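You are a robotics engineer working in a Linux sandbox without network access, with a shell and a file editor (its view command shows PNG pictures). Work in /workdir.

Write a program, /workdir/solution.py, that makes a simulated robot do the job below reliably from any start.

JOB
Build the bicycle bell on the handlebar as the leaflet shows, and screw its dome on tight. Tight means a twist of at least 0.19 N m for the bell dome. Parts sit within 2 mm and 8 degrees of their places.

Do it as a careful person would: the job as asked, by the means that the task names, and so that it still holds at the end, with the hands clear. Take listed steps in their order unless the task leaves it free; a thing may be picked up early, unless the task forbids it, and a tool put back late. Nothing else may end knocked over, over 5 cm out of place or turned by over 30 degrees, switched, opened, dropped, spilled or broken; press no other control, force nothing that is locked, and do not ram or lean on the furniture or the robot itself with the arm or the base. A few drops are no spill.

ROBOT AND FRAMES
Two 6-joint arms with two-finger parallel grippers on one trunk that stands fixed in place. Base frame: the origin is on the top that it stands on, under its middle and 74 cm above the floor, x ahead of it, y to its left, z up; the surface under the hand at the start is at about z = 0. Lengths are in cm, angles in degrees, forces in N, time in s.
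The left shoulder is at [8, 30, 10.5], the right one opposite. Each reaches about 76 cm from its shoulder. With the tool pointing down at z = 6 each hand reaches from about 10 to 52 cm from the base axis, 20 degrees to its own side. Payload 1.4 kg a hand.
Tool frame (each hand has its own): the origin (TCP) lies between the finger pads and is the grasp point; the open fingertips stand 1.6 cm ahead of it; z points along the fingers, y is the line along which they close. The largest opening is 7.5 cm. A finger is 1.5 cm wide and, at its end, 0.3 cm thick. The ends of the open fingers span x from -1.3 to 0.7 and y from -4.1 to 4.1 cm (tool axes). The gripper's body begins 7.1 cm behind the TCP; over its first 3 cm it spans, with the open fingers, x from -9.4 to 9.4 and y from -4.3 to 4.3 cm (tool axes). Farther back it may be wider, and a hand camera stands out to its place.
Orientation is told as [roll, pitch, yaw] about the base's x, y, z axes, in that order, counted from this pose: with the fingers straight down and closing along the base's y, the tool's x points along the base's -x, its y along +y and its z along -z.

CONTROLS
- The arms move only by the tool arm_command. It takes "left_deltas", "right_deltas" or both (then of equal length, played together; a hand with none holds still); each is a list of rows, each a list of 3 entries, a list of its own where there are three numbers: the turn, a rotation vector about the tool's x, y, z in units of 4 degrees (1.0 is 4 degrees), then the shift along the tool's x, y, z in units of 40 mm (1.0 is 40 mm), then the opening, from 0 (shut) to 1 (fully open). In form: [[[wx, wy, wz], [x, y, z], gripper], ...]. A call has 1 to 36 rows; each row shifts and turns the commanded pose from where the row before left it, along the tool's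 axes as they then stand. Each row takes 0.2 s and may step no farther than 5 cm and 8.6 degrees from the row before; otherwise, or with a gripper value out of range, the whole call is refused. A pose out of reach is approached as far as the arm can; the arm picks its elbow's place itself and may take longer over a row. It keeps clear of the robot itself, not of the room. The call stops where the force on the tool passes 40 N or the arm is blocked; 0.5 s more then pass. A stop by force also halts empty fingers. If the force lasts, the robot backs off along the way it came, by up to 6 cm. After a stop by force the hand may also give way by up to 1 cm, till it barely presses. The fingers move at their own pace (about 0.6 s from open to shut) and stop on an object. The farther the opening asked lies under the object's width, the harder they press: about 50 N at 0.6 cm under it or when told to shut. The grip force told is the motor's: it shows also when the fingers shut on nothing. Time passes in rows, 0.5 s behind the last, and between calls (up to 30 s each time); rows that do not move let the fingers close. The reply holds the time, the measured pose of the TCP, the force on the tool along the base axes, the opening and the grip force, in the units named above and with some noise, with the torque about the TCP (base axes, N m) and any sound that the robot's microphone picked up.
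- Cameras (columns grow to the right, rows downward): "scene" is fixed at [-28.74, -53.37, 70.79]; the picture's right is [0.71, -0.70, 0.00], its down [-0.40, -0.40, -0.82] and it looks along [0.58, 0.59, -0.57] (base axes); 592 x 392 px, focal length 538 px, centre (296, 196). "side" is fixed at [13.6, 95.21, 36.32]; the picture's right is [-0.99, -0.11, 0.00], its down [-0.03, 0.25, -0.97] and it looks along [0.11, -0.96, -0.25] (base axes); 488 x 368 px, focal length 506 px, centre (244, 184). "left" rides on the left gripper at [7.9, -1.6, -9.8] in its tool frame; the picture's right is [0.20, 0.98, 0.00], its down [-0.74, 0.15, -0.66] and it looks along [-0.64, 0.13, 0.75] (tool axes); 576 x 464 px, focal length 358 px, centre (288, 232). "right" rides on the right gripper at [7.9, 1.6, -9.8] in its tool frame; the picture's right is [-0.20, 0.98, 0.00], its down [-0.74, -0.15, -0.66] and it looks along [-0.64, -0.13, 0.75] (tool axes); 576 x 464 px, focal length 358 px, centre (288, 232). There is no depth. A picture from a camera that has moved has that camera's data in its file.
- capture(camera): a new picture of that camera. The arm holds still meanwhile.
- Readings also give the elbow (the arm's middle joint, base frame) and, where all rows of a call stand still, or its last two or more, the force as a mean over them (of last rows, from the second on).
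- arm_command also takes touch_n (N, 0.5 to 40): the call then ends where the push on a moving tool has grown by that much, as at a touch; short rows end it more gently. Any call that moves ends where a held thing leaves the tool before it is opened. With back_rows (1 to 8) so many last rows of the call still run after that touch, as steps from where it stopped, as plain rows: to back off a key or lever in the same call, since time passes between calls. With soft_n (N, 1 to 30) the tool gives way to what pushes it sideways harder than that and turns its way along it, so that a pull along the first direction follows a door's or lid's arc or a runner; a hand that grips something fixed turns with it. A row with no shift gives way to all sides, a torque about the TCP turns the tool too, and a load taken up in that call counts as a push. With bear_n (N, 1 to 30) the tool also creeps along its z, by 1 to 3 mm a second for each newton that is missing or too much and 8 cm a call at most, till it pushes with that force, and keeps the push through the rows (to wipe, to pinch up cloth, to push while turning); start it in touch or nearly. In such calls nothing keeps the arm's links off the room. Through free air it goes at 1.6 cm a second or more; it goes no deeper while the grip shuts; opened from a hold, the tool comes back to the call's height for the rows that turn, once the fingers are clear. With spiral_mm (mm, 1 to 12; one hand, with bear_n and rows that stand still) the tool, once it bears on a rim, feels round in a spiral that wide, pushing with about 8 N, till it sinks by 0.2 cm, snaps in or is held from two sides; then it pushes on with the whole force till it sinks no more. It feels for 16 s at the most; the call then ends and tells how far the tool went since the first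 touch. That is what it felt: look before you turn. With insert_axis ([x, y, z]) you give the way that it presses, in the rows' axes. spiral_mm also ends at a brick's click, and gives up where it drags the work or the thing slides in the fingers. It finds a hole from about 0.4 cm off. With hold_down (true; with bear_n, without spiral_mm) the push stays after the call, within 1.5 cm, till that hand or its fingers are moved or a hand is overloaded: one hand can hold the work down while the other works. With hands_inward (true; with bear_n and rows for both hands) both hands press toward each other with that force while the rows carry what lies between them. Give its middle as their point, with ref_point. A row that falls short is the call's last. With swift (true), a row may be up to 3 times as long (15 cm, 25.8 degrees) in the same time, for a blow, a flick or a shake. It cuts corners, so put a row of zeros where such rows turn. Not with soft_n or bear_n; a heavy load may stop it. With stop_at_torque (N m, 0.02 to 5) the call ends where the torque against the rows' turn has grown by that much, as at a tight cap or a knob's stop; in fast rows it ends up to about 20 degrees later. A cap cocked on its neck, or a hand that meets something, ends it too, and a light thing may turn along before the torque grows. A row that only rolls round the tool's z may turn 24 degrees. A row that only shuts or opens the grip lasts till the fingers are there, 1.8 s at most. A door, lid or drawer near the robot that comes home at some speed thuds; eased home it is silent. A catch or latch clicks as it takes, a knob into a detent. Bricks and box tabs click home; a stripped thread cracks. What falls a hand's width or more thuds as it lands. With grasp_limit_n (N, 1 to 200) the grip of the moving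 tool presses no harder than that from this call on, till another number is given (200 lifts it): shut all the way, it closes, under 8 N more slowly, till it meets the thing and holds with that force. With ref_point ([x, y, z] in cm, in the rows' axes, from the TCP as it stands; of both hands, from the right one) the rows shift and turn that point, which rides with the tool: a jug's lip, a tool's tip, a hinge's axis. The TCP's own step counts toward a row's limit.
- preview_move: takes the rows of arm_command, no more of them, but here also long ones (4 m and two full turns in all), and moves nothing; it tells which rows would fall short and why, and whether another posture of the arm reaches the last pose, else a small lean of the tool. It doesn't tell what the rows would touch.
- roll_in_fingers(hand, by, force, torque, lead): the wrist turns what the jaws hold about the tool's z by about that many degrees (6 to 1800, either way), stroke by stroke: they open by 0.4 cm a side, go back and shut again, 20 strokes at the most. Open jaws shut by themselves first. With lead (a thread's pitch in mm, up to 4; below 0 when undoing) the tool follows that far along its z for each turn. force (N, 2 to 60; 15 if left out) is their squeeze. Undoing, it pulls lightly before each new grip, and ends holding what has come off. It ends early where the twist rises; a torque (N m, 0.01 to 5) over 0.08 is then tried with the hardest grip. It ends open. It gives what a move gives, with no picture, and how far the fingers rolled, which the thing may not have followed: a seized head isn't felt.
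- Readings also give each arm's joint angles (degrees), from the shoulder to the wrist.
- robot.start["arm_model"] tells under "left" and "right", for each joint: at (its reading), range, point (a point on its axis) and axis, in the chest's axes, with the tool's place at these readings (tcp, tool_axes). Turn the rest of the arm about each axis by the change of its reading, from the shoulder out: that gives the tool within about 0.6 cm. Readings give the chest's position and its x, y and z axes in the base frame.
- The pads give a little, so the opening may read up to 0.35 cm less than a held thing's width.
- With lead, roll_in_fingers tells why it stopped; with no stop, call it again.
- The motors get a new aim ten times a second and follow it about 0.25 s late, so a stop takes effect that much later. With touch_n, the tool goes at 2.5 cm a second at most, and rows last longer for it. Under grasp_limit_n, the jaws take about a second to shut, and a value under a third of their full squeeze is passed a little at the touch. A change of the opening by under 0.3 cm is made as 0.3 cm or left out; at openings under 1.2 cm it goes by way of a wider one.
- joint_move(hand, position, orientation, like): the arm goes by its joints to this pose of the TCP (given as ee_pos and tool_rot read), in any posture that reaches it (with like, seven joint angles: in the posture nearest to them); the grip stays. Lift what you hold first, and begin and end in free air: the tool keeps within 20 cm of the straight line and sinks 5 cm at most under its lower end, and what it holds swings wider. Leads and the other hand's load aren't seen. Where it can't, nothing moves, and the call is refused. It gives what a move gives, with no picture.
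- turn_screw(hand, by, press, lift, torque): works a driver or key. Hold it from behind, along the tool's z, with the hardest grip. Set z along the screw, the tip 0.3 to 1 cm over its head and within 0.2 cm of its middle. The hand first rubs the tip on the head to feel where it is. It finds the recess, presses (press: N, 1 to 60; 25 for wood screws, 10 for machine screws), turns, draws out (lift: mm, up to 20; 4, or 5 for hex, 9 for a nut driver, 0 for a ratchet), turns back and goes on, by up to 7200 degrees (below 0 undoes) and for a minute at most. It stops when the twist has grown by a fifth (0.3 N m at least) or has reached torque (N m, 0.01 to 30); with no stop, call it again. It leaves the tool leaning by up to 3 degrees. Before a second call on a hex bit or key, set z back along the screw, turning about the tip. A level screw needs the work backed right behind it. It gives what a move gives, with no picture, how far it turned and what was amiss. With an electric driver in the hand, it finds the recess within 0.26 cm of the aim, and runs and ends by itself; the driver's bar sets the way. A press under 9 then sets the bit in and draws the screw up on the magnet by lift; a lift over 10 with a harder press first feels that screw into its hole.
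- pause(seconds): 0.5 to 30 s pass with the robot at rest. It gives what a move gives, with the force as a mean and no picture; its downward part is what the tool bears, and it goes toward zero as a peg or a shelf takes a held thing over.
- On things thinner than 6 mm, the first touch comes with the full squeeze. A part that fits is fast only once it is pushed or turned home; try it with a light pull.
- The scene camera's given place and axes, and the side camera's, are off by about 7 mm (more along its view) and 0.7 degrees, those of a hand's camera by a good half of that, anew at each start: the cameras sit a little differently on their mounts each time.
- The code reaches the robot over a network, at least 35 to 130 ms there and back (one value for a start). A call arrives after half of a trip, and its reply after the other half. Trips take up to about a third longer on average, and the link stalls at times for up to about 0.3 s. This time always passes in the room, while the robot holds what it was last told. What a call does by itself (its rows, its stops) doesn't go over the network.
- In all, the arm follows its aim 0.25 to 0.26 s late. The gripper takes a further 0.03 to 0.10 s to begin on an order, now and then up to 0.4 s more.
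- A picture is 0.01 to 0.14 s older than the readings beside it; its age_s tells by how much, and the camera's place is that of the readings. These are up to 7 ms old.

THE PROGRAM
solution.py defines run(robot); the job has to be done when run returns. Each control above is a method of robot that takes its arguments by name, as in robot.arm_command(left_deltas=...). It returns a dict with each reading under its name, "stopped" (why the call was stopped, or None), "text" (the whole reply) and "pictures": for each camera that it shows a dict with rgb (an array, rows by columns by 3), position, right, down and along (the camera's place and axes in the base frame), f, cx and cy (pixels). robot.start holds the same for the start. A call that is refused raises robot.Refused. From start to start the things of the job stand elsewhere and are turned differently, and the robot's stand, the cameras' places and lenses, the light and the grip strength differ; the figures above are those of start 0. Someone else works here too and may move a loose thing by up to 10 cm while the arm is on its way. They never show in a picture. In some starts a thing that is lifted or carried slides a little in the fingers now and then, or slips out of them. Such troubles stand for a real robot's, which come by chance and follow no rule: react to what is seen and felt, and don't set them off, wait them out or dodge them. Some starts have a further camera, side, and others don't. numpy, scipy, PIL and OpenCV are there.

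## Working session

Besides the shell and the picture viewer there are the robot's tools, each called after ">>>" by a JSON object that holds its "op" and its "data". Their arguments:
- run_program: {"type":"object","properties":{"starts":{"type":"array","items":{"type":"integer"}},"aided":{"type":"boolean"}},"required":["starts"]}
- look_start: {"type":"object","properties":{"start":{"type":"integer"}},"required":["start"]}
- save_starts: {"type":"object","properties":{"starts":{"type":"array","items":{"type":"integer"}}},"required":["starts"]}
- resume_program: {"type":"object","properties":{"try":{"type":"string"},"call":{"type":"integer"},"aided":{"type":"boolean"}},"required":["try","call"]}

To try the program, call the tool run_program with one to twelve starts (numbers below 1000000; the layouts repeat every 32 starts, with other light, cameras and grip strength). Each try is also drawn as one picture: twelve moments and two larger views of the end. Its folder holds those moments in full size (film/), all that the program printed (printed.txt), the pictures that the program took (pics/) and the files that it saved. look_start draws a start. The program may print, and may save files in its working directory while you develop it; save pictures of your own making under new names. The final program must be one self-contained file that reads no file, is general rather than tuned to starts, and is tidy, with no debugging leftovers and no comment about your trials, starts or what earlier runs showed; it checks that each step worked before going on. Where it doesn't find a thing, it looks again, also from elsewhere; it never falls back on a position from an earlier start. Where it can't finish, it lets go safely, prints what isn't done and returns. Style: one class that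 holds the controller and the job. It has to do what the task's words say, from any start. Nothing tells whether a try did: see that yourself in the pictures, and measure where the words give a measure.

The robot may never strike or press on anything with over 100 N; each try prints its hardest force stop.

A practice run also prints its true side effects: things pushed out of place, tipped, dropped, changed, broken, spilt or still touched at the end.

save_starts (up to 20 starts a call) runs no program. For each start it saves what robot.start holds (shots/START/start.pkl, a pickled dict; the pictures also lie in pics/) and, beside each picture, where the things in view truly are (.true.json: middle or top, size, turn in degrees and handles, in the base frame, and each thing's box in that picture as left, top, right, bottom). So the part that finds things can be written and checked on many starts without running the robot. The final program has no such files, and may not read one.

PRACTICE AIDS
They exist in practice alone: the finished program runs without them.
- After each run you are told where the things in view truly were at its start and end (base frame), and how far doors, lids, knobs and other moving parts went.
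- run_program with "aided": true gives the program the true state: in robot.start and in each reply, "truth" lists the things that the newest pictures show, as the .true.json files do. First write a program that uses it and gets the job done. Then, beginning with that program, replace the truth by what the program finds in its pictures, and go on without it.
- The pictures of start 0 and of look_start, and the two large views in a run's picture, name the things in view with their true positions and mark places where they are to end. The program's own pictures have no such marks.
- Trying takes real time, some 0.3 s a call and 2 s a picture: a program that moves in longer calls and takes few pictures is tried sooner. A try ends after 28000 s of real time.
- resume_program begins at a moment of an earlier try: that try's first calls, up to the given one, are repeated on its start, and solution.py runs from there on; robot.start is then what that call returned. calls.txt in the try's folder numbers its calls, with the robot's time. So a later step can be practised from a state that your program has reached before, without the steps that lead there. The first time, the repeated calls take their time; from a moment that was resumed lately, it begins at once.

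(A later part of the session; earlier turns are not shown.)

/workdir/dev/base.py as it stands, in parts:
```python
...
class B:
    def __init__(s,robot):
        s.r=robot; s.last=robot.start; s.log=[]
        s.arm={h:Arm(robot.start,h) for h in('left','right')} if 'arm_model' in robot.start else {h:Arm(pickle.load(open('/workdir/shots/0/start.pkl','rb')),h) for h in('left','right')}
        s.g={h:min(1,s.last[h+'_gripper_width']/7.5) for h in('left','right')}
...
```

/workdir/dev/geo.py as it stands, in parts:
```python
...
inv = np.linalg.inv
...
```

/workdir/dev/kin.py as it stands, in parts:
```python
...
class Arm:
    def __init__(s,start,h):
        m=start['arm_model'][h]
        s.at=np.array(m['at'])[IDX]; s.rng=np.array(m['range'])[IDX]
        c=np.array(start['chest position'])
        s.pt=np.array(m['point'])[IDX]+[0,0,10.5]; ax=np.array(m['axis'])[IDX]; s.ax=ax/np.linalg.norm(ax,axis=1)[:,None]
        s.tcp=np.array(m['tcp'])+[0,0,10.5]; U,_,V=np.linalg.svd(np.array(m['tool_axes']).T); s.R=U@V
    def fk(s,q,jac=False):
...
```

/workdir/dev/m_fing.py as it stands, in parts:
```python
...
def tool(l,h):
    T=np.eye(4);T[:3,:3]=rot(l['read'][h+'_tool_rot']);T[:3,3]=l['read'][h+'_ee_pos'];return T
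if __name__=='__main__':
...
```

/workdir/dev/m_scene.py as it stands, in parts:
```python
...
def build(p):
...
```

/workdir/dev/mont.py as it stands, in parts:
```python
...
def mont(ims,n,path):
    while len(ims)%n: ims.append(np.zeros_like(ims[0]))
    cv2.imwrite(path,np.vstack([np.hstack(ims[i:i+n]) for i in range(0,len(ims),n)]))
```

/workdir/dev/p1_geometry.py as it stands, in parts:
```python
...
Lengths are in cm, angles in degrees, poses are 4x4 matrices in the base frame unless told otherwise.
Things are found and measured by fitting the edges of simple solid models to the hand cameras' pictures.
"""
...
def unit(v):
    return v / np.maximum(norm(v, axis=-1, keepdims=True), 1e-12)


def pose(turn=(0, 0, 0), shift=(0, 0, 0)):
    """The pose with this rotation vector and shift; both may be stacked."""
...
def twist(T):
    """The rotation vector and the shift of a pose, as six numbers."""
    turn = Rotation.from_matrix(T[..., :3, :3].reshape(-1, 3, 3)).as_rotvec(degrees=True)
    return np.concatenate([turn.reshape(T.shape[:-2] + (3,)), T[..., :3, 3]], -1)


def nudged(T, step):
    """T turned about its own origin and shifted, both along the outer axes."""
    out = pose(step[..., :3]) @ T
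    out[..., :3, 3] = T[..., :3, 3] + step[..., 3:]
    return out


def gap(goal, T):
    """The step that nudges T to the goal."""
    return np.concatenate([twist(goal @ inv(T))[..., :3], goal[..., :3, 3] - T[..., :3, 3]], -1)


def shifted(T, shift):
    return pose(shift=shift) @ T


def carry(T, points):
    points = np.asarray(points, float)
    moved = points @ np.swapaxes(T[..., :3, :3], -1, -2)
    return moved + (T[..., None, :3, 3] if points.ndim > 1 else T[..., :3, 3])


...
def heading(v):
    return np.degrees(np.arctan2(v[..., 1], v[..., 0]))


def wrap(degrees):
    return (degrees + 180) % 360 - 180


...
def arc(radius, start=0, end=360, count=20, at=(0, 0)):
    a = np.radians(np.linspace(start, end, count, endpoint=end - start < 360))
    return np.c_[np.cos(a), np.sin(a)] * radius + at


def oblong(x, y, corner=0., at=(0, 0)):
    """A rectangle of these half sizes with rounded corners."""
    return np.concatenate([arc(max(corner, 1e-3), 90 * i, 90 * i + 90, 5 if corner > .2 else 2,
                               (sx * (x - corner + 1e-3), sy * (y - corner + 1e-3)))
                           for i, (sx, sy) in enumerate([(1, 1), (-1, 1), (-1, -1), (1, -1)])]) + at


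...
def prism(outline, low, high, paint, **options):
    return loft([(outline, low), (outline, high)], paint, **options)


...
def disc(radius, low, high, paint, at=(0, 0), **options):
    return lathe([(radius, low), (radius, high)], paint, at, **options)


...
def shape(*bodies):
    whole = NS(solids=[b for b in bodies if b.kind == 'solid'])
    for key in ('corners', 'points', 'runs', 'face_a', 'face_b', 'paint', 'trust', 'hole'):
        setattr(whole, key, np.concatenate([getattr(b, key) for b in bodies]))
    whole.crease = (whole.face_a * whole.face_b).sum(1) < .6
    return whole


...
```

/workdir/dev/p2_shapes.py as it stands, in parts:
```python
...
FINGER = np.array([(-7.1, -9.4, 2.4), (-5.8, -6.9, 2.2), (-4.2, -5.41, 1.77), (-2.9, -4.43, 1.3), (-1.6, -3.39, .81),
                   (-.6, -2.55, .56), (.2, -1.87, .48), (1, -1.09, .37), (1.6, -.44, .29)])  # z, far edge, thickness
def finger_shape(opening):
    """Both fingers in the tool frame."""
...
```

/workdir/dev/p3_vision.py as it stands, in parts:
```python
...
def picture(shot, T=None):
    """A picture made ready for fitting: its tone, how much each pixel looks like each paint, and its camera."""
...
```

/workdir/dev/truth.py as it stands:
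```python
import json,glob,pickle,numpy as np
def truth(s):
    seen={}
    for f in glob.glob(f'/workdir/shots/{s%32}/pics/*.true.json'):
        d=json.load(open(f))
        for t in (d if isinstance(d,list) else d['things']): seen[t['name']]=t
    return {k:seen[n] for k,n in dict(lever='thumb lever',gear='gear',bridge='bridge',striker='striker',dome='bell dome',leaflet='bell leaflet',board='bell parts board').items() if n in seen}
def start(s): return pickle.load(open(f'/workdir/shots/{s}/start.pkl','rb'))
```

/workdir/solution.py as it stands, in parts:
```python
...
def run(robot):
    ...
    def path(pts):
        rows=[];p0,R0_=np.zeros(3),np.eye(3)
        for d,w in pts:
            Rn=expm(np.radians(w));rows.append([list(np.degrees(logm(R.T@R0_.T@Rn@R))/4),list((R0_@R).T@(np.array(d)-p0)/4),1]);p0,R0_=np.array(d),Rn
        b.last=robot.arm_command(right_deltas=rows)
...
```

View /workdir/v/a.png

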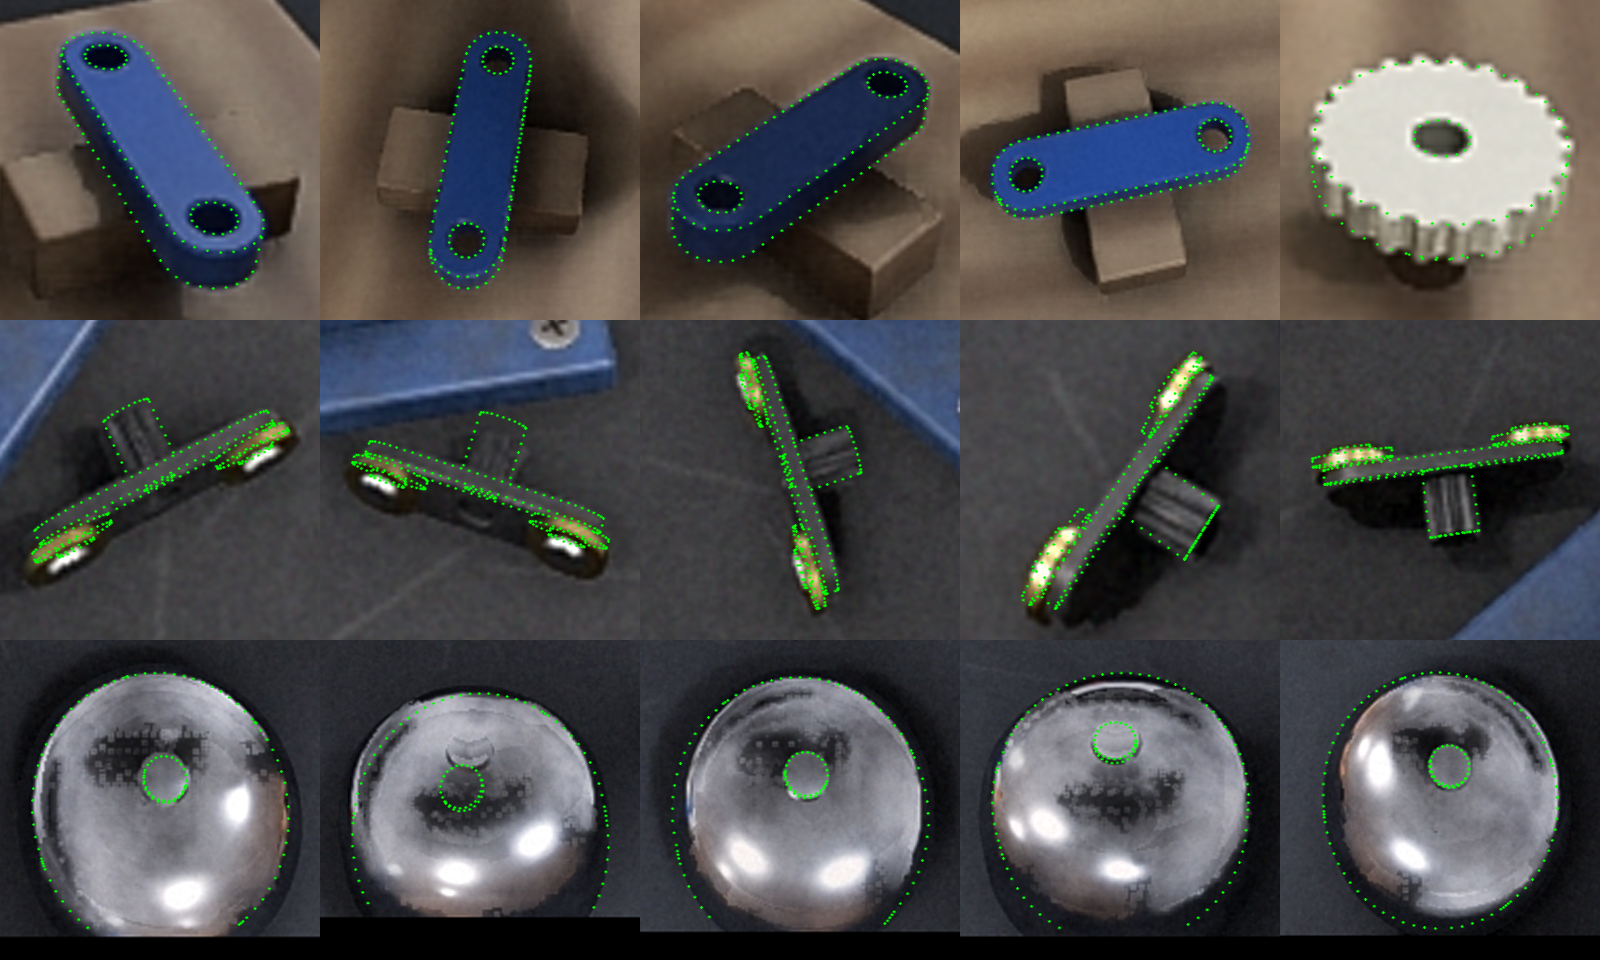

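```bash
cd /workdir/dev
cat > p4_arm.py <<'E'


# ----------------------------------------------------------------------------------------------- arms

HANDS = ('left', 'right')
JOINTS = [0, 1, 3, 4, 5, 6]  # the readings list a third joint that this arm doesn't have
DOWN = pose([0, 180, 0])  # the tool pointing down, closing along y
TIP = 1.6  # from the TCP to the fingertips
WIDEST = 7.5


def read_tool(reading, hand):
    turn = Rotation.from_euler('xyz', reading[hand + '_tool_rot'], degrees=True).as_rotvec(degrees=True)
    return pose(turn, reading[hand + '_ee_pos']) @ DOWN


def arm_model(start, hand):
    told = start['arm_model'][hand]
    chest = pose(shift=start['chest position'])
    chest[:3, :3] = np.transpose(start['chest axes'])
    home = pose(Rotation.from_matrix(np.transpose(told['tool_axes'])).as_rotvec(degrees=True), told['tcp'])
    points = carry(chest, np.array(told['point'])[JOINTS])
    return NS(at=np.array(told['at'])[JOINTS], limits=np.array(told['range'])[JOINTS], home=chest @ home,
              points=points, axes=unit(np.array(told['axis'])[JOINTS] @ chest[:3, :3].T), foot=points[0] * [1, 1, 0],
              offsets=np.zeros(6), mount=inv(read_tool(start, hand)) @ picture(start['pictures'][hand]).T,
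              opening=WIDEST, held=None)


def forward(arm, q):
    """The tool's pose at these joint angles, and how a degree of each joint nudges it."""
    T, axes, points = np.eye(4), [], []
    for i, (axis, point) in enumerate(zip(arm.axes, arm.points)):
        T = T @ pose(shift=point) @ pose(np.multiply.outer(q[..., i] - arm.at[i], axis)) @ pose(shift=-point)
        axes.append(T[..., :3, :3] @ axis)
        points.append(carry(T, point))
    T, axes = T @ arm.home, np.stack(axes, -1)
    levers = T[..., :3, 3:] - np.stack(points, -1)
    return T, np.concatenate([axes, np.radians(np.cross(axes, levers, axis=-2))], -2)


def inverse(arm, T):
    """Joint angles for these tool poses, elbow up, and how many degrees the tightest joint has to spare."""
    q = np.tile(arm.at, T.shape[:-2] + (1,))
    bearing = heading(carry(T, [-4.4, 0, -12]) - arm.foot)
    q[..., 0] = bearing * arm.axes[0, 2]
    q[..., 5] = wrap(heading(T[..., :3, 1]) - 90 - bearing) * np.sign(arm.axes[5, 2])
    scale = np.array([.3, .3, .3, 1, 1, 1])
    for _ in range(12):
        reached, J = forward(arm, q)
        miss, J = gap(T, reached) * scale, J * scale[:, None]
        Jt = np.swapaxes(J, -1, -2)
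        step = np.linalg.solve(Jt @ J + 1e-4 * np.eye(6), Jt @ miss[..., None])[..., 0]
        q = q + step / np.maximum(np.abs(step).max(-1, keepdims=True) / 30, 1)
    spare = np.minimum(q - arm.limits[:, 0], arm.limits[:, 1] - q).min(-1)
    return q, np.where(norm(miss, axis=-1) < .02, spare, -90)


def between(a, b, step, turn=7.):
    """Poses on the straight way from a to b, without a."""
    way = gap(b, a)
    count = int(np.ceil(max(norm(way[3:]) / step, norm(way[:3]) / turn, 1e-6)))
    return nudged(a, np.outer(np.arange(1, count + 1) / count, way))


def hull_points(opening):
    """Points on the skin of the fingers, and on that of the gripper's body and camera, in the tool frame."""
    fingers = []
    for z in np.r_[TIP:-2:-.3, -2:-7.2:-.85]:
        far, thick = (np.interp(z, FINGER[:, 0], column) for column in FINGER[:, 1:].T)
        pad = opening / 2 + .047 * (TIP - z)
        for share in np.linspace(0, 1, 3 + int(-far / .6) if z > -2 else 4):
            x, back = far + share * (.57 - far), pad + thick * share + min(thick, .45) * (1 - share)
            fingers += [(x, side * y, z) for side in (1, -1) for y in (pad, back)]
    body = [*product((-9.4, -6, -2.5, 1), (-4.6, 0, 4.6), (-7.1, -10)), *product((6.5, 9.4), (-3, 3), (-8.8, -12)),
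            *[(x, y, z) for z in (-14, -19, -24) for x, y in arc(5, count=8, at=(-4.4, 0))]]
    return np.array(fingers), np.array(body)


def clearance(points, placed, enough=3.):
    """How far each stack of points keeps from the placed shapes; more than enough isn't told."""
    least = np.full(points.shape[:-1], enough)
    for body, T in placed:
        local = carry(inv(T), points)
        for solid in body.solids:
            near = ((local > solid.corners.min(0) - enough) & (local < solid.corners.max(0) + enough)).all(-1)
            least[near] = np.minimum(least[near], (local[near] @ solid.normals.T - solid.offsets).max(-1))
    return least.min(-1)
E
cat > build.py <<'E'
import sys,glob
src=''.join(open(f).read() for f in sorted(glob.glob('/workdir/dev/p[0-9]_*.py')))
if len(sys.argv)>1: src+='\n\n'+open(sys.argv[1]).read()
open('/workdir/solution.py','w').write(src);print(len(src.split('\n')),'lines')
E
cat > lib.py <<'E'
import sys,pickle,glob,time
sys.path.insert(0,'/workdir/dev')
for _f in sorted(glob.glob('/workdir/dev/p[0-9]_*.py')): exec(compile(open(_f).read(),_f,'exec'))
from mont import load,mont
from geo import overlay
from truth import truth,start
np.set_printoptions(linewidth=200,suppress=True,precision=2)
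E
cat > t3.py <<'E'
from lib import *
st=start(0)
for h in HANDS:
    A=arm_model(st,h);T=read_tool(st,h);q=np.array(st[h+'_joint angles'])[JOINTS]
    print(gap(forward(A,q)[0],T),inverse(A,T),q,twist(A.mount))
    rng=np.random.default_rng(0);Q=rng.uniform([-80,-20,30,20,50,-115],[80,70,140,87,130,115],(3000,6));T=forward(A,Q)[0];ok=(T[:,2,2]<-.6)&(T[:,2,3]>0)&(T[:,2,3]<25)&(norm(T[:,:2,3]-A.foot[:2],axis=1)>10)
    t=time.time();q,sp=inverse(A,T[ok]);print(ok.sum(),time.time()-t,(np.abs(q-Q[ok]).max(1)<.1).mean())
print([len(x) for x in hull_points(2)])
E
python t3.py
```

```text
[-0.    0.01 -0.   -0.03 -0.02  0.01] (array([ 0.38, 25.06, 76.13, 79.1 , 89.5 ,  0.18]), array(8.9)) [ 0.4 25.  76.2 79.1 89.5  0.2] [-34.36 -27.99  74.65   7.83  -1.7   -9.79]
1076 0.04041647911071777 1.0
[-0.02  0.01 -0.1   0.    0.01  0.05] (array([ 0.39, 26.47, 73.55, 81.56, 89.59,  0.39]), array(6.44)) [ 0.4 26.5 73.4 81.7 89.6  0.5] [-29.49 -36.26  96.81   7.9    1.65  -9.78]
1076 0.04056549072265625 1.0
[392, 56]
```

```bash
cd /workdir/dev; cat > p5_job.py <<'E'


# ------------------------------------------------------------------------------------------------ job

class Trouble(Exception):
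    """A step didn't come off."""


class BellBuilder:
    """Moves the two arms, keeps track of where things are, and builds the bell."""

    def __init__(self, robot):
        self.robot = robot
        self.reading = robot.start
        self.arms = {hand: arm_model(robot.start, hand) for hand in HANDS}
        self.places = {}
        self.sightings = []
        self.fixtures = shape(
            prism(oblong(150, 150), -5, 0, 'plain', step=50), disc(6.5, 0, 12, 'plain'), disc(3.5, 12, 90, 'plain'),
            *[disc(6, 0, 35, 'plain', arm.foot[:2]) for arm in self.arms.values()])

    # -- moving

    def joints(self, hand):
        return np.array(self.reading[hand + '_joint angles'])[JOINTS]

    def correction(self, hand, q):
        """From where the tool is read to where it truly is, at these joint readings."""
        arm = self.arms[hand]
        return forward(arm, q + arm.offsets)[0] @ inv(forward(arm, q)[0])

    def tool(self, hand):
        return self.correction(hand, self.joints(hand)) @ read_tool(self.reading, hand)

    def rows(self, hand, path):
        arm = self.arms[hand]
        aims = inv(self.correction(hand, inverse(arm, path)[0] - arm.offsets)) @ path
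        steps = twist(inv(np.concatenate([[read_tool(self.reading, hand)], aims[:-1]])) @ aims) / 4
        return [[step[:3].tolist(), step[3:].tolist(), arm.opening / WIDEST] for step in steps]

    def command(self, hand, rows, **options):
        self.reading = self.robot.arm_command(**{hand + '_deltas': rows}, **options)
        return self.reading['stopped']

    def follow(self, hand, path, **options):
        for first in range(0, len(path), 36):
            stopped = self.command(hand, self.rows(hand, path[first:first + 36]), **options)
            if stopped:
                return stopped

    def move(self, hand, goal, step=1., **options):
        return self.follow(hand, between(self.tool(hand), goal, step), **options)

    def grip(self, hand, opening, **options):
        self.arms[hand].opening = min(opening, WIDEST)
        self.command(hand, [[[0, 0, 0], [0, 0, 0], self.arms[hand].opening / WIDEST]], **options)
        return self.reading[hand + '_gripper_width']

    def placed(self, *but):
        return [(SHAPES[name], T) for name, T in self.places.items() if name not in but]

    def room(self, tools, opening, placed, enough=3.):
        """How far a hand in these poses keeps from the table, the robot and the placed shapes."""
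        placed = [(self.fixtures, np.eye(4)), *placed]
        fingers, body = hull_points(opening)
        return np.minimum(clearance(carry(tools, fingers), placed, enough),
                          clearance(carry(tools, body), placed, enough + .3) - .3)

    def raised(self, hand, T, height):
        """T lifted to this height, if lower, and leaning outward as far as the arm needs for that."""
        arm = self.arms[hand]
        outward = unit((T[:3, 3] - arm.foot) * [1, 1, 0])
        leans = np.outer(np.arange(0, 44, 4), np.cross(outward, Z))
        poses = nudged(T, np.c_[leans, np.tile(Z * max(height - T[2, 3], 0), (len(leans), 1))])
        q, spare = inverse(arm, poses)
        best = np.minimum(spare, 2).argmax()
        return poses[best], q[best]

    def travel(self, hand, goal):
        """Goes to a pose in free air by the lowest way that keeps clear."""
        arm, here = self.arms[hand], self.tool(hand)
        routes = []
        for height in (0, 5, 9, 13, 16, 20):
            (a, q_a), (b, q_b) = self.raised(hand, here, height), self.raised(hand, goal, height)
            way = forward(arm, np.linspace(q_a, q_b, 41))[0]
            size = np.abs(twist(inv(way[:-1]) @ way[1:]))
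            count = int(40 * max(norm(size[:, :3], axis=1).max() / 7, norm(size[:, 3:], axis=1).max() / 3.5)) + 1
            way = forward(arm, np.linspace(q_a, q_b, count + 1)[1:])[0]
            path = np.concatenate([between(here, a, 1.5), way, between(b, goal, 1.5)])
            probes = np.concatenate([between(p, q, 1.) for p, q in zip([here, *path], path)])
            room = self.room(probes, self.reading[hand + '_gripper_width'], self.placed())
            if arm.held:
                load = carry(probes @ arm.held.T, SHAPES[arm.held.name].corners[::3])
                room = np.minimum(room, clearance(load, [(self.fixtures, np.eye(4)), *self.placed()]))
            from_end = np.minimum(*(norm(probes[:, :3, 3] - T[:3, 3], axis=1) * .3 + end
                                    for T, end in ((here, room[0]), (goal, room[-1]))))
            routes.append((np.minimum(room - np.minimum(from_end - .2, 2), 0).min(), -height, path))
            if routes[-1][0] == 0:
                break
        if self.follow(hand, max(routes, key=lambda route: route[:2])[2]):
            raise Trouble(f'the {hand} arm was stopped on its way: {self.reading["stopped"]}')

    def stance(self, hand, radius, bearing, height, lean=0, roll=0):
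        """A tool pose told from the arm's foot; bearing and roll count toward the robot's middle."""
        foot = self.arms[hand].foot
        inward = -np.sign(foot[1])
        return (pose(Z * bearing * inward, foot) @ pose(-Y * lean, [radius, 0, height])
                @ pose(Z * roll * inward) @ DOWN)

    def park(self, hand):
        self.travel(hand, self.stance(hand, 19, -25, 14))

    # -- looking

    def look(self, hand):
        arm, tool = self.arms[hand], self.tool(hand)
        pic = picture(self.robot.capture(camera=hand)['pictures'][hand], tool @ arm.mount)
        pic.screens = [(finger_shape(self.reading[hand + '_gripper_width']), tool)]
        return pic


def run(robot):
    BellBuilder(robot).build()
E
cat > logged.py <<'E'
import pickle,time
class Logged:
    """dev wrapper: keeps every capture with the reading before it"""
    def __init__(s,r): s.r=r;s.start=r.start;s.last=r.start;s.log=[];s.Refused=r.Refused;s.tag='';s.truth=None;s.n=0;s.verbose=False
    def __getattr__(s,name):
        def call(**kw):
            out=getattr(s.r,name)(**kw);s.n+=1
            if name=='capture':
                s.truth=out.get('truth');s.log.append(dict(cam=kw['camera'],tag=s.tag,call=s.n,pic=out['pictures'][kw['camera']],read={k:v for k,v in s.last.items() if k not in('pictures','arm_model')},truth=s.truth))
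            elif name!='preview_move':
                s.last=out;notes=[l for l in out['text'].split('\n') if l.split(':')[0] not in out and l.strip()]
                if notes or out['stopped']: print(f'   [{s.n} {name}]',out['stopped'],notes)
            return out
        return call
    def save(s): pickle.dump(s.log,open('log.pkl','wb'))
E
cat > e_survey.py <<'E'
import sys;sys.path.insert(0,'/workdir/dev')
from logged import Logged
import pickle
np.set_printoptions(linewidth=200,suppress=True,precision=2)
def run(robot):
    pickle.dump(robot.start,open('start.pkl','wb'))
    r=Logged(robot);b=BellBuilder(r)
    for h in HANDS:
        b.move(h,shifted(b.tool(h),[-10,0,3]),3)
    b.places['leaflet']=pose(shift=[37,14,0])
    for h in HANDS: b.park(h)
    for h in HANDS:
        r.tag='fingers';b.travel(h,b.stance(h,25,-10,24,55));b.look(h)
        r.tag='survey'
        for rad,be,roll in((19,-10,0),(24,30,0),(26,60,0),(30,55,-70),(30,35,70),(28,40,110)):
            b.travel(h,b.stance(h,rad,be,15,0,roll));b.look(h)
        b.park(h)
    r.save()
E
python build.py e_survey.py
```

```text
587 lines
```

>>> {"op": "run_program", "data": {"starts": [0,13], "aided": true}}

```text
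start 0: the program ran to its end; ended at 60 s after 34 calls; force stops 0; side effects: none; picture: runs/010_start0/film.png
truly, at the start (base frame, cm): thumb lever middle [39.3, -10.0, 0.7], turned 24.0 degrees; gear middle [24.2, 14.8, 2.0], turned -93.0 degrees; bridge middle [18.1, 7.6, 2.2], turned -93.0 degrees; striker middle [23.6, 0.9, 0.7], turned -114.0 degrees; bell dome middle [22.8, -19.9, 1.3], turned 95.0 degrees; bell leaflet middle [50.1, 27.8, 13.3], turned -89.0 degrees; bell parts board middle [21.0, 10.9, 1.1], turned -93.0 degrees
truly, at the end (base frame, cm): thumb lever middle [39.3, -10.0, 0.7], turned 24.0 degrees; gear middle [24.2, 14.8, 2.0], turned -93.0 degrees; bridge middle [18.1, 7.6, 2.2], turned -93.0 degrees; striker middle [23.6, 0.9, 0.7], turned -114.0 degrees; bell dome middle [22.8, -19.9, 1.3], turned 95.0 degrees; bell leaflet middle [50.1, 27.8, 13.3], turned -89.0 degrees; bell parts board middle [21.0, 10.9, 1.1], turned -93.0 degrees

start 13: the program ran to its end; ended at 60 s after 34 calls; force stops 0; side effects: none; picture: runs/010_start13/film.png
truly, at the start (base frame, cm): thumb lever middle [42.3, 39.3, 0.7], turned -11.0 degrees; gear middle [54.1, 25.3, 2.0], turned -160.0 degrees; bridge middle [45.0, 28.1, 2.2], turned -160.0 degrees; striker middle [46.4, 9.9, 0.7], turned 94.0 degrees; bell dome middle [7.2, 6.7, 1.3], turned -21.0 degrees; bell parts board middle [49.3, 26.7, 1.1], turned -160.0 degrees; bell leaflet middle [69.2, 7.3, 13.3], turned -139.0 degrees
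truly, at the end (base frame, cm): thumb lever middle [42.3, 39.3, 0.7], turned -11.0 degrees; gear middle [54.1, 25.3, 2.0], turned -160.0 degrees; bridge middle [45.0, 28.1, 2.2], turned -160.0 degrees; striker middle [46.4, 9.9, 0.7], turned 94.0 degrees; bell dome middle [7.2, 6.7, 1.3], turned -21.0 degrees; bell parts board middle [49.3, 26.7, 1.1], turned -160.0 degrees
```

```bash
cd /workdir/dev; python - <<'E'
from lib import *
ims=[]
for run in('010_start0','010_start13'):
    for l in load(run): ims.append(cv2.resize(np.ascontiguousarray(l['pic']['rgb'][::-1,::-1,::-1]),(288,232),interpolation=cv2.INTER_AREA))
mont(ims,7,'/workdir/v/a.png')
E
```

```text
(no output)
```

View /workdir/v/a.png

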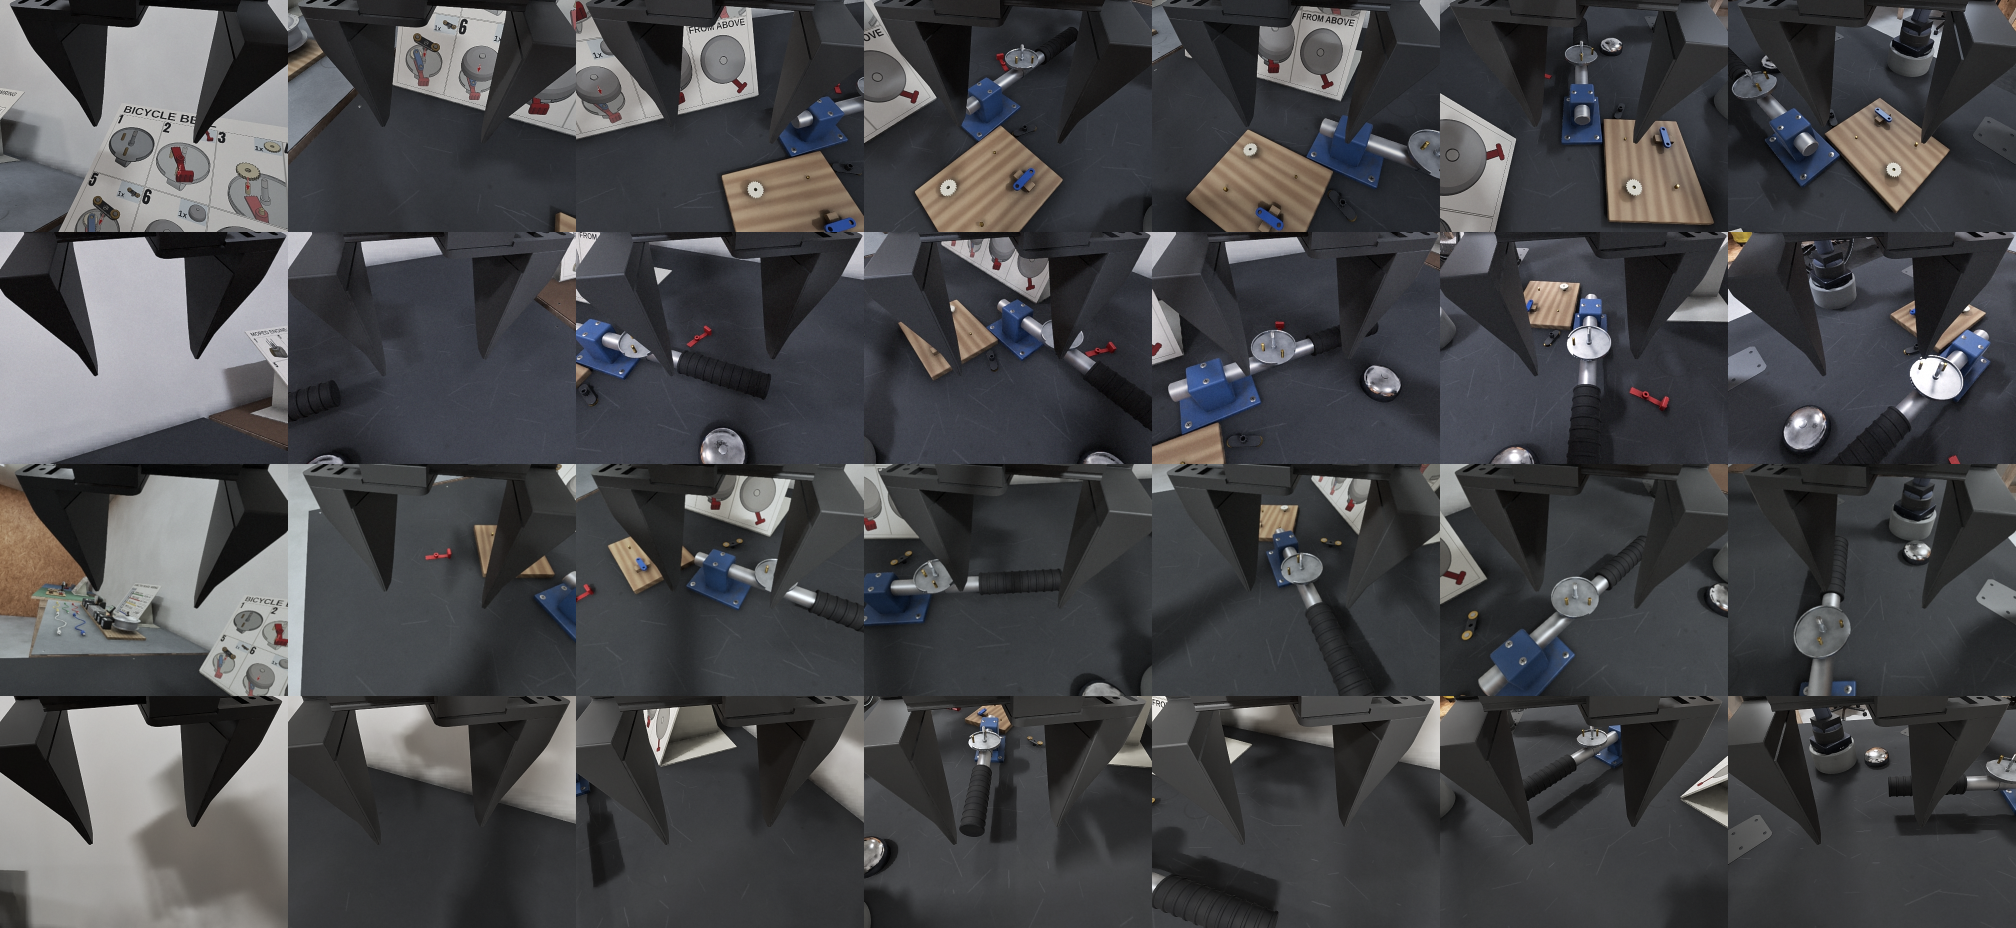

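```bash
cd /workdir/dev; sed -i 's/self.stance(hand, 19, -25, 14)/self.stance(hand, 17, -15, 14)/' p5_job.py; sed -i 's/b.stance(h,25,-10,24,55)/b.stance(h,25,0,24,55)/' e_survey.py; python build.py e_survey.py
```

```text
587 lines
```

>>> {"op": "run_program", "data": {"starts": [32,33,34,35,36,37,38,39,40,41,42], "aided": true}}

```text
start 32: the program ran to its end; ended at 59 s after 34 calls; force stops 0; side effects: none; picture: runs/011_start32/film.png
truly, at the start (base frame, cm): thumb lever middle [39.3, -10.0, 0.7], turned 24.0 degrees; gear middle [24.2, 14.8, 2.0], turned -93.0 degrees; bridge middle [18.1, 7.6, 2.2], turned -93.0 degrees; striker middle [23.6, 0.9, 0.7], turned -114.0 degrees; bell dome middle [22.8, -19.9, 1.3], turned 95.0 degrees; bell leaflet middle [50.0, 27.8, 13.3], turned -89.0 degrees; bell parts board middle [21.0, 10.9, 1.1], turned -93.0 degrees
truly, at the end (base frame, cm): thumb lever middle [39.3, -10.0, 0.7], turned 24.0 degrees; gear middle [24.2, 14.8, 2.0], turned -93.0 degrees; bridge middle [18.1, 7.6, 2.2], turned -93.0 degrees; striker middle [23.6, 0.9, 0.7], turned -114.0 degrees; bell dome middle [22.8, -19.9, 1.3], turned 95.0 degrees; bell parts board middle [21.0, 10.9, 1.1], turned -93.0 degrees; bell leaflet middle [50.0, 27.8, 13.3], turned -89.0 degrees; blue plug middle [20.2, 75.0, 0.8], turned 0.0 degrees

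start 33: the program ran to its end; ended at 61 s after 34 calls; force stops 0; side effects: none; picture: runs/011_start33/film.png
truly, at the start (base frame, cm): thumb lever middle [12.5, 21.0, 0.7], turned 4.0 degrees; gear middle [35.7, 23.8, 2.0], turned -108.0 degrees; bridge middle [27.8, 18.5, 2.2], turned -108.0 degrees; striker middle [32.0, 32.9, 0.7], turned -36.0 degrees; bell dome middle [23.1, -29.6, 1.3], turned -157.0 degrees; bell parts board middle [31.6, 20.9, 1.1], turned -108.0 degrees; bell leaflet middle [54.9, 12.2, 13.3], turned -86.0 degrees
truly, at the end (base frame, cm): thumb lever middle [12.5, 21.0, 0.7], turned 4.0 degrees; gear middle [35.7, 23.8, 2.0], turned -108.0 degrees; bridge middle [27.8, 18.5, 2.2], turned -108.0 degrees; striker middle [32.0, 32.9, 0.7], turned -36.0 degrees; bell dome middle [23.1, -29.6, 1.3], turned -157.0 degrees; bell parts board middle [31.6, 20.9, 1.1], turned -108.0 degrees; bell leaflet middle [54.9, 12.2, 13.3], turned -86.0 degrees

start 34: the program ran to its end; ended at 61 s after 34 calls; force stops 0; side effects: none; picture: runs/011_start34/film.png
truly, at the start (base frame, cm): thumb lever middle [22.0, -9.1, 0.7], turned 78.0 degrees; gear middle [22.7, 20.9, 2.0], turned -67.0 degrees; bridge middle [20.3, 11.8, 2.2], turned -67.0 degrees; striker middle [36.1, -8.9, 0.7], turned -90.0 degrees; bell dome middle [33.1, -30.1, 1.3], turned 161.0 degrees; bell leaflet middle [56.9, 21.8, 13.3], turned -78.0 degrees; bell parts board middle [21.5, 16.1, 1.1], turned -67.0 degrees
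truly, at the end (base frame, cm): thumb lever middle [22.0, -9.1, 0.7], turned 78.0 degrees; gear middle [22.7, 20.9, 2.0], turned -67.0 degrees; bridge middle [20.3, 11.8, 2.2], turned -67.0 degrees; striker middle [36.1, -8.9, 0.7], turned -90.0 degrees; bell dome middle [33.1, -30.1, 1.3], turned 161.0 degrees; bell parts board middle [21.5, 16.1, 1.1], turned -67.0 degrees; bell leaflet middle [56.9, 21.8, 13.3], turned -78.0 degrees

start 35: the program ran to its end; ended at 61 s after 34 calls; force stops 0; side effects: none; picture: runs/011_start35/film.png
truly, at the start (base frame, cm): thumb lever middle [18.2, -17.4, 0.7], turned 84.0 degrees; gear middle [36.0, 10.5, 2.0], turned -96.0 degrees; bridge middle [29.4, 3.7, 2.2], turned -96.0 degrees; striker middle [20.2, 17.5, 0.7], turned 23.0 degrees; bell dome middle [37.1, -30.0, 1.3], turned -34.0 degrees; bell leaflet middle [55.6, 8.5, 13.3], turned -78.0 degrees; bell parts board middle [32.6, 6.8, 1.1], turned -96.0 degrees; blue plug middle [20.2, 65.0, 0.8], turned 0.0 degrees
truly, at the end (base frame, cm): thumb lever middle [18.2, -17.4, 0.7], turned 84.0 degrees; gear middle [36.0, 10.5, 2.0], turned -96.0 degrees; bridge middle [29.4, 3.7, 2.2], turned -96.0 degrees; striker middle [20.2, 17.5, 0.7], turned 23.0 degrees; bell dome middle [37.1, -30.0, 1.3], turned -34.0 degrees; bell parts board middle [32.6, 6.8, 1.1], turned -96.0 degrees; blue plug middle [20.2, 65.0, 0.8], turned 0.0 degrees; bell leaflet middle [55.6, 8.5, 13.3], turned -78.0 degrees

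start 36: the program ran to its end; ended at 61 s after 34 calls; force stops 0; side effects: none; picture: runs/011_start36/film.png
truly, at the start (base frame, cm): thumb lever middle [24.2, -5.1, 0.7], turned -171.0 degrees; gear middle [26.5, 19.7, 2.0], turned -118.0 degrees; bridge middle [17.9, 15.7, 2.2], turned -118.0 degrees; striker middle [37.5, 27.3, 0.7], turned 148.0 degrees; bell dome middle [38.5, -32.0, 1.3], turned -78.0 degrees; bell leaflet middle [57.3, 19.1, 13.3], turned -102.0 degrees; bell parts board middle [22.0, 17.5, 1.1], turned -118.0 degrees
truly, at the end (base frame, cm): thumb lever middle [24.2, -5.1, 0.7], turned -171.0 degrees; gear middle [26.5, 19.7, 2.0], turned -118.0 degrees; bridge middle [17.9, 15.7, 2.2], turned -118.0 degrees; striker middle [37.5, 27.3, 0.7], turned 148.0 degrees; bell dome middle [38.5, -32.0, 1.3], turned -78.0 degrees; bell parts board middle [22.0, 17.5, 1.1], turned -118.0 degrees; bell leaflet middle [57.3, 19.1, 13.3], turned -102.0 degrees; white plug middle [11.2, 75.1, 0.6], turned 0.0 degrees

start 37: the program ran to its end; ended at 59 s after 34 calls; force stops 0; side effects: none; picture: runs/011_start37/film.png
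truly, at the start (base frame, cm): thumb lever middle [25.9, 23.1, 0.7], turned -99.0 degrees; gear middle [21.7, 14.0, 2.0], turned -88.0 degrees; bridge middle [16.2, 6.3, 2.2], turned -88.0 degrees; striker middle [15.7, -5.7, 0.7], turned 120.0 degrees; bell dome middle [21.0, -33.0, 1.3], turned 94.0 degrees; bell leaflet middle [53.1, 2.4, 13.3], turned -95.0 degrees; bell parts board middle [18.9, 9.9, 1.1], turned -88.0 degrees
truly, at the end (base frame, cm): thumb lever middle [25.9, 23.1, 0.7], turned -99.0 degrees; gear middle [21.7, 14.0, 2.0], turned -88.0 degrees; bridge middle [16.2, 6.3, 2.2], turned -88.0 degrees; striker middle [15.7, -5.7, 0.7], turned 120.0 degrees; bell dome middle [21.0, -33.0, 1.3], turned 94.0 degrees; bell parts board middle [18.9, 9.9, 1.1], turned -88.0 degrees; white plug middle [6.2, 70.1, 0.6], turned 0.0 degrees; bell leaflet middle [53.1, 2.4, 13.3], turned -95.0 degrees

start 38: the program ran to its end; ended at 58 s after 34 calls; force stops 0; side effects: none; picture: runs/011_start38/film.png
truly, at the start (base frame, cm): thumb lever middle [18.5, 6.8, 0.7], turned 120.0 degrees; gear middle [35.7, 15.1, 2.0], turned -96.0 degrees; bridge middle [29.1, 8.2, 2.2], turned -96.0 degrees; striker middle [23.7, -9.0, 0.7], turned 121.0 degrees; bell dome middle [49.5, -27.6, 1.3], turned -26.0 degrees; bell parts board middle [32.3, 11.4, 1.1], turned -96.0 degrees; bell leaflet middle [53.7, 10.8, 13.3], turned -81.0 degrees
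truly, at the end (base frame, cm): thumb lever middle [18.5, 6.8, 0.7], turned 120.0 degrees; gear middle [35.7, 15.1, 2.0], turned -96.0 degrees; bridge middle [29.1, 8.2, 2.2], turned -96.0 degrees; striker middle [23.7, -9.0, 0.7], turned 121.0 degrees; bell dome middle [49.5, -27.6, 1.3], turned -26.0 degrees; bell parts board middle [32.3, 11.4, 1.1], turned -96.0 degrees; bell leaflet middle [53.7, 10.8, 13.3], turned -81.0 degrees

start 39: the program ran to its end; ended at 60 s after 34 calls; force stops 0; side effects: none; picture: runs/011_start39/film.png
truly, at the start (base frame, cm): thumb lever middle [21.9, 23.9, 1.9], turned -26.0 degrees; gear middle [30.5, 21.7, 2.0], turned -93.0 degrees; bridge middle [24.3, 14.5, 2.2], turned -93.0 degrees; striker middle [26.9, -12.3, 0.7], turned 39.0 degrees; bell dome middle [30.9, -34.3, 1.3], turned -24.0 degrees; bell leaflet middle [58.5, 21.7, 13.3], turned -83.0 degrees; bell parts board middle [27.3, 17.8, 1.1], turned -93.0 degrees
truly, at the end (base frame, cm): thumb lever middle [21.9, 23.9, 1.9], turned -26.0 degrees; bridge middle [24.3, 14.5, 2.2], turned -93.0 degrees; striker middle [26.9, -12.3, 0.7], turned 39.0 degrees; bell dome middle [30.9, -34.3, 1.3], turned -24.0 degrees; bell parts board middle [27.3, 17.8, 1.1], turned -93.0 degrees; bell leaflet middle [58.5, 21.7, 13.3], turned -83.0 degrees; blue plug middle [20.2, 75.0, 0.8], turned 0.0 degrees

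start 40: the program ran to its end; ended at 60 s after 34 calls; force stops 0; side effects: none; picture: runs/011_start40/film.png
truly, at the start (base frame, cm): thumb lever middle [24.2, -12.8, 0.7], turned -52.0 degrees; gear middle [26.6, 25.2, 2.0], turned -83.0 degrees; bridge middle [21.7, 17.1, 2.2], turned -83.0 degrees; striker middle [29.4, 8.2, 0.7], turned -11.0 degrees; bell dome middle [15.4, -17.8, 1.3], turned 44.0 degrees; bell leaflet middle [57.6, 22.7, 13.3], turned -101.0 degrees; bell parts board middle [24.1, 20.9, 1.1], turned -83.0 degrees
truly, at the end (base frame, cm): gear middle [26.6, 25.2, 2.0], turned -83.0 degrees; bridge middle [21.7, 17.1, 2.2], turned -83.0 degrees; striker middle [29.4, 8.2, 0.7], turned -11.0 degrees; bell dome middle [15.4, -17.8, 1.3], turned 44.0 degrees; bell parts board middle [24.1, 20.9, 1.1], turned -83.0 degrees; bell leaflet middle [57.6, 22.7, 13.3], turned -101.0 degrees; white plug middle [11.2, 75.1, 0.6], turned 0.0 degrees

start 41: the program ran to its end; ended at 59 s after 34 calls; force stops 0; side effects: none; picture: runs/011_start41/film.png
truly, at the start (base frame, cm): thumb lever middle [37.1, -1.9, 0.7], turned -112.0 degrees; gear middle [20.8, 17.8, 2.0], turned -99.0 degrees; bridge middle [13.9, 11.3, 2.2], turned -99.0 degrees; striker middle [14.4, 24.2, 0.8], turned -88.0 degrees; bell dome middle [19.1, -0.8, 1.3], turned 41.0 degrees; bell leaflet middle [56.4, 11.0, 13.3], turned -74.0 degrees; bell parts board middle [17.3, 14.3, 1.1], turned -99.0 degrees
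truly, at the end (base frame, cm): thumb lever middle [37.1, -1.9, 0.7], turned -112.0 degrees; gear middle [20.8, 17.8, 2.0], turned -99.0 degrees; bridge middle [13.9, 11.3, 2.2], turned -99.0 degrees; striker middle [14.4, 24.2, 0.8], turned -88.0 degrees; bell dome middle [19.1, -0.8, 1.3], turned 41.0 degrees; bell parts board middle [17.3, 14.3, 1.1], turned -99.0 degrees; bell leaflet middle [56.4, 11.0, 13.3], turned -74.0 degrees

start 42: the program ran to its end; ended at 60 s after 34 calls; force stops 0; side effects: none; picture: runs/011_start42/film.png
truly, at the start (base frame, cm): thumb lever middle [10.0, 16.2, 0.7], turned -137.0 degrees; gear middle [25.3, 21.1, 2.0], turned -79.0 degrees; bridge middle [21.1, 12.6, 2.2], turned -79.0 degrees; striker middle [29.9, 27.8, 0.7], turned -166.0 degrees; bell dome middle [35.4, -16.0, 1.3], turned -92.0 degrees; bell leaflet middle [47.4, 24.2, 13.3], turned -89.0 degrees; bell parts board middle [23.2, 16.6, 1.1], turned -79.0 degrees
truly, at the end (base frame, cm): thumb lever middle [10.0, 16.2, 0.7], turned -137.0 degrees; gear middle [25.3, 21.1, 2.0], turned -79.0 degrees; bridge middle [21.1, 12.6, 2.2], turned -79.0 degrees; striker middle [29.9, 27.8, 0.7], turned -166.0 degrees; bell dome middle [35.4, -16.0, 1.3], turned -92.0 degrees; bell parts board middle [23.2, 16.6, 1.1], turned -79.0 degrees; bell leaflet middle [47.4, 24.2, 13.3], turned -89.0 degrees; blue plug middle [10.2, 75.0, 0.8], turned 0.0 degrees
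```

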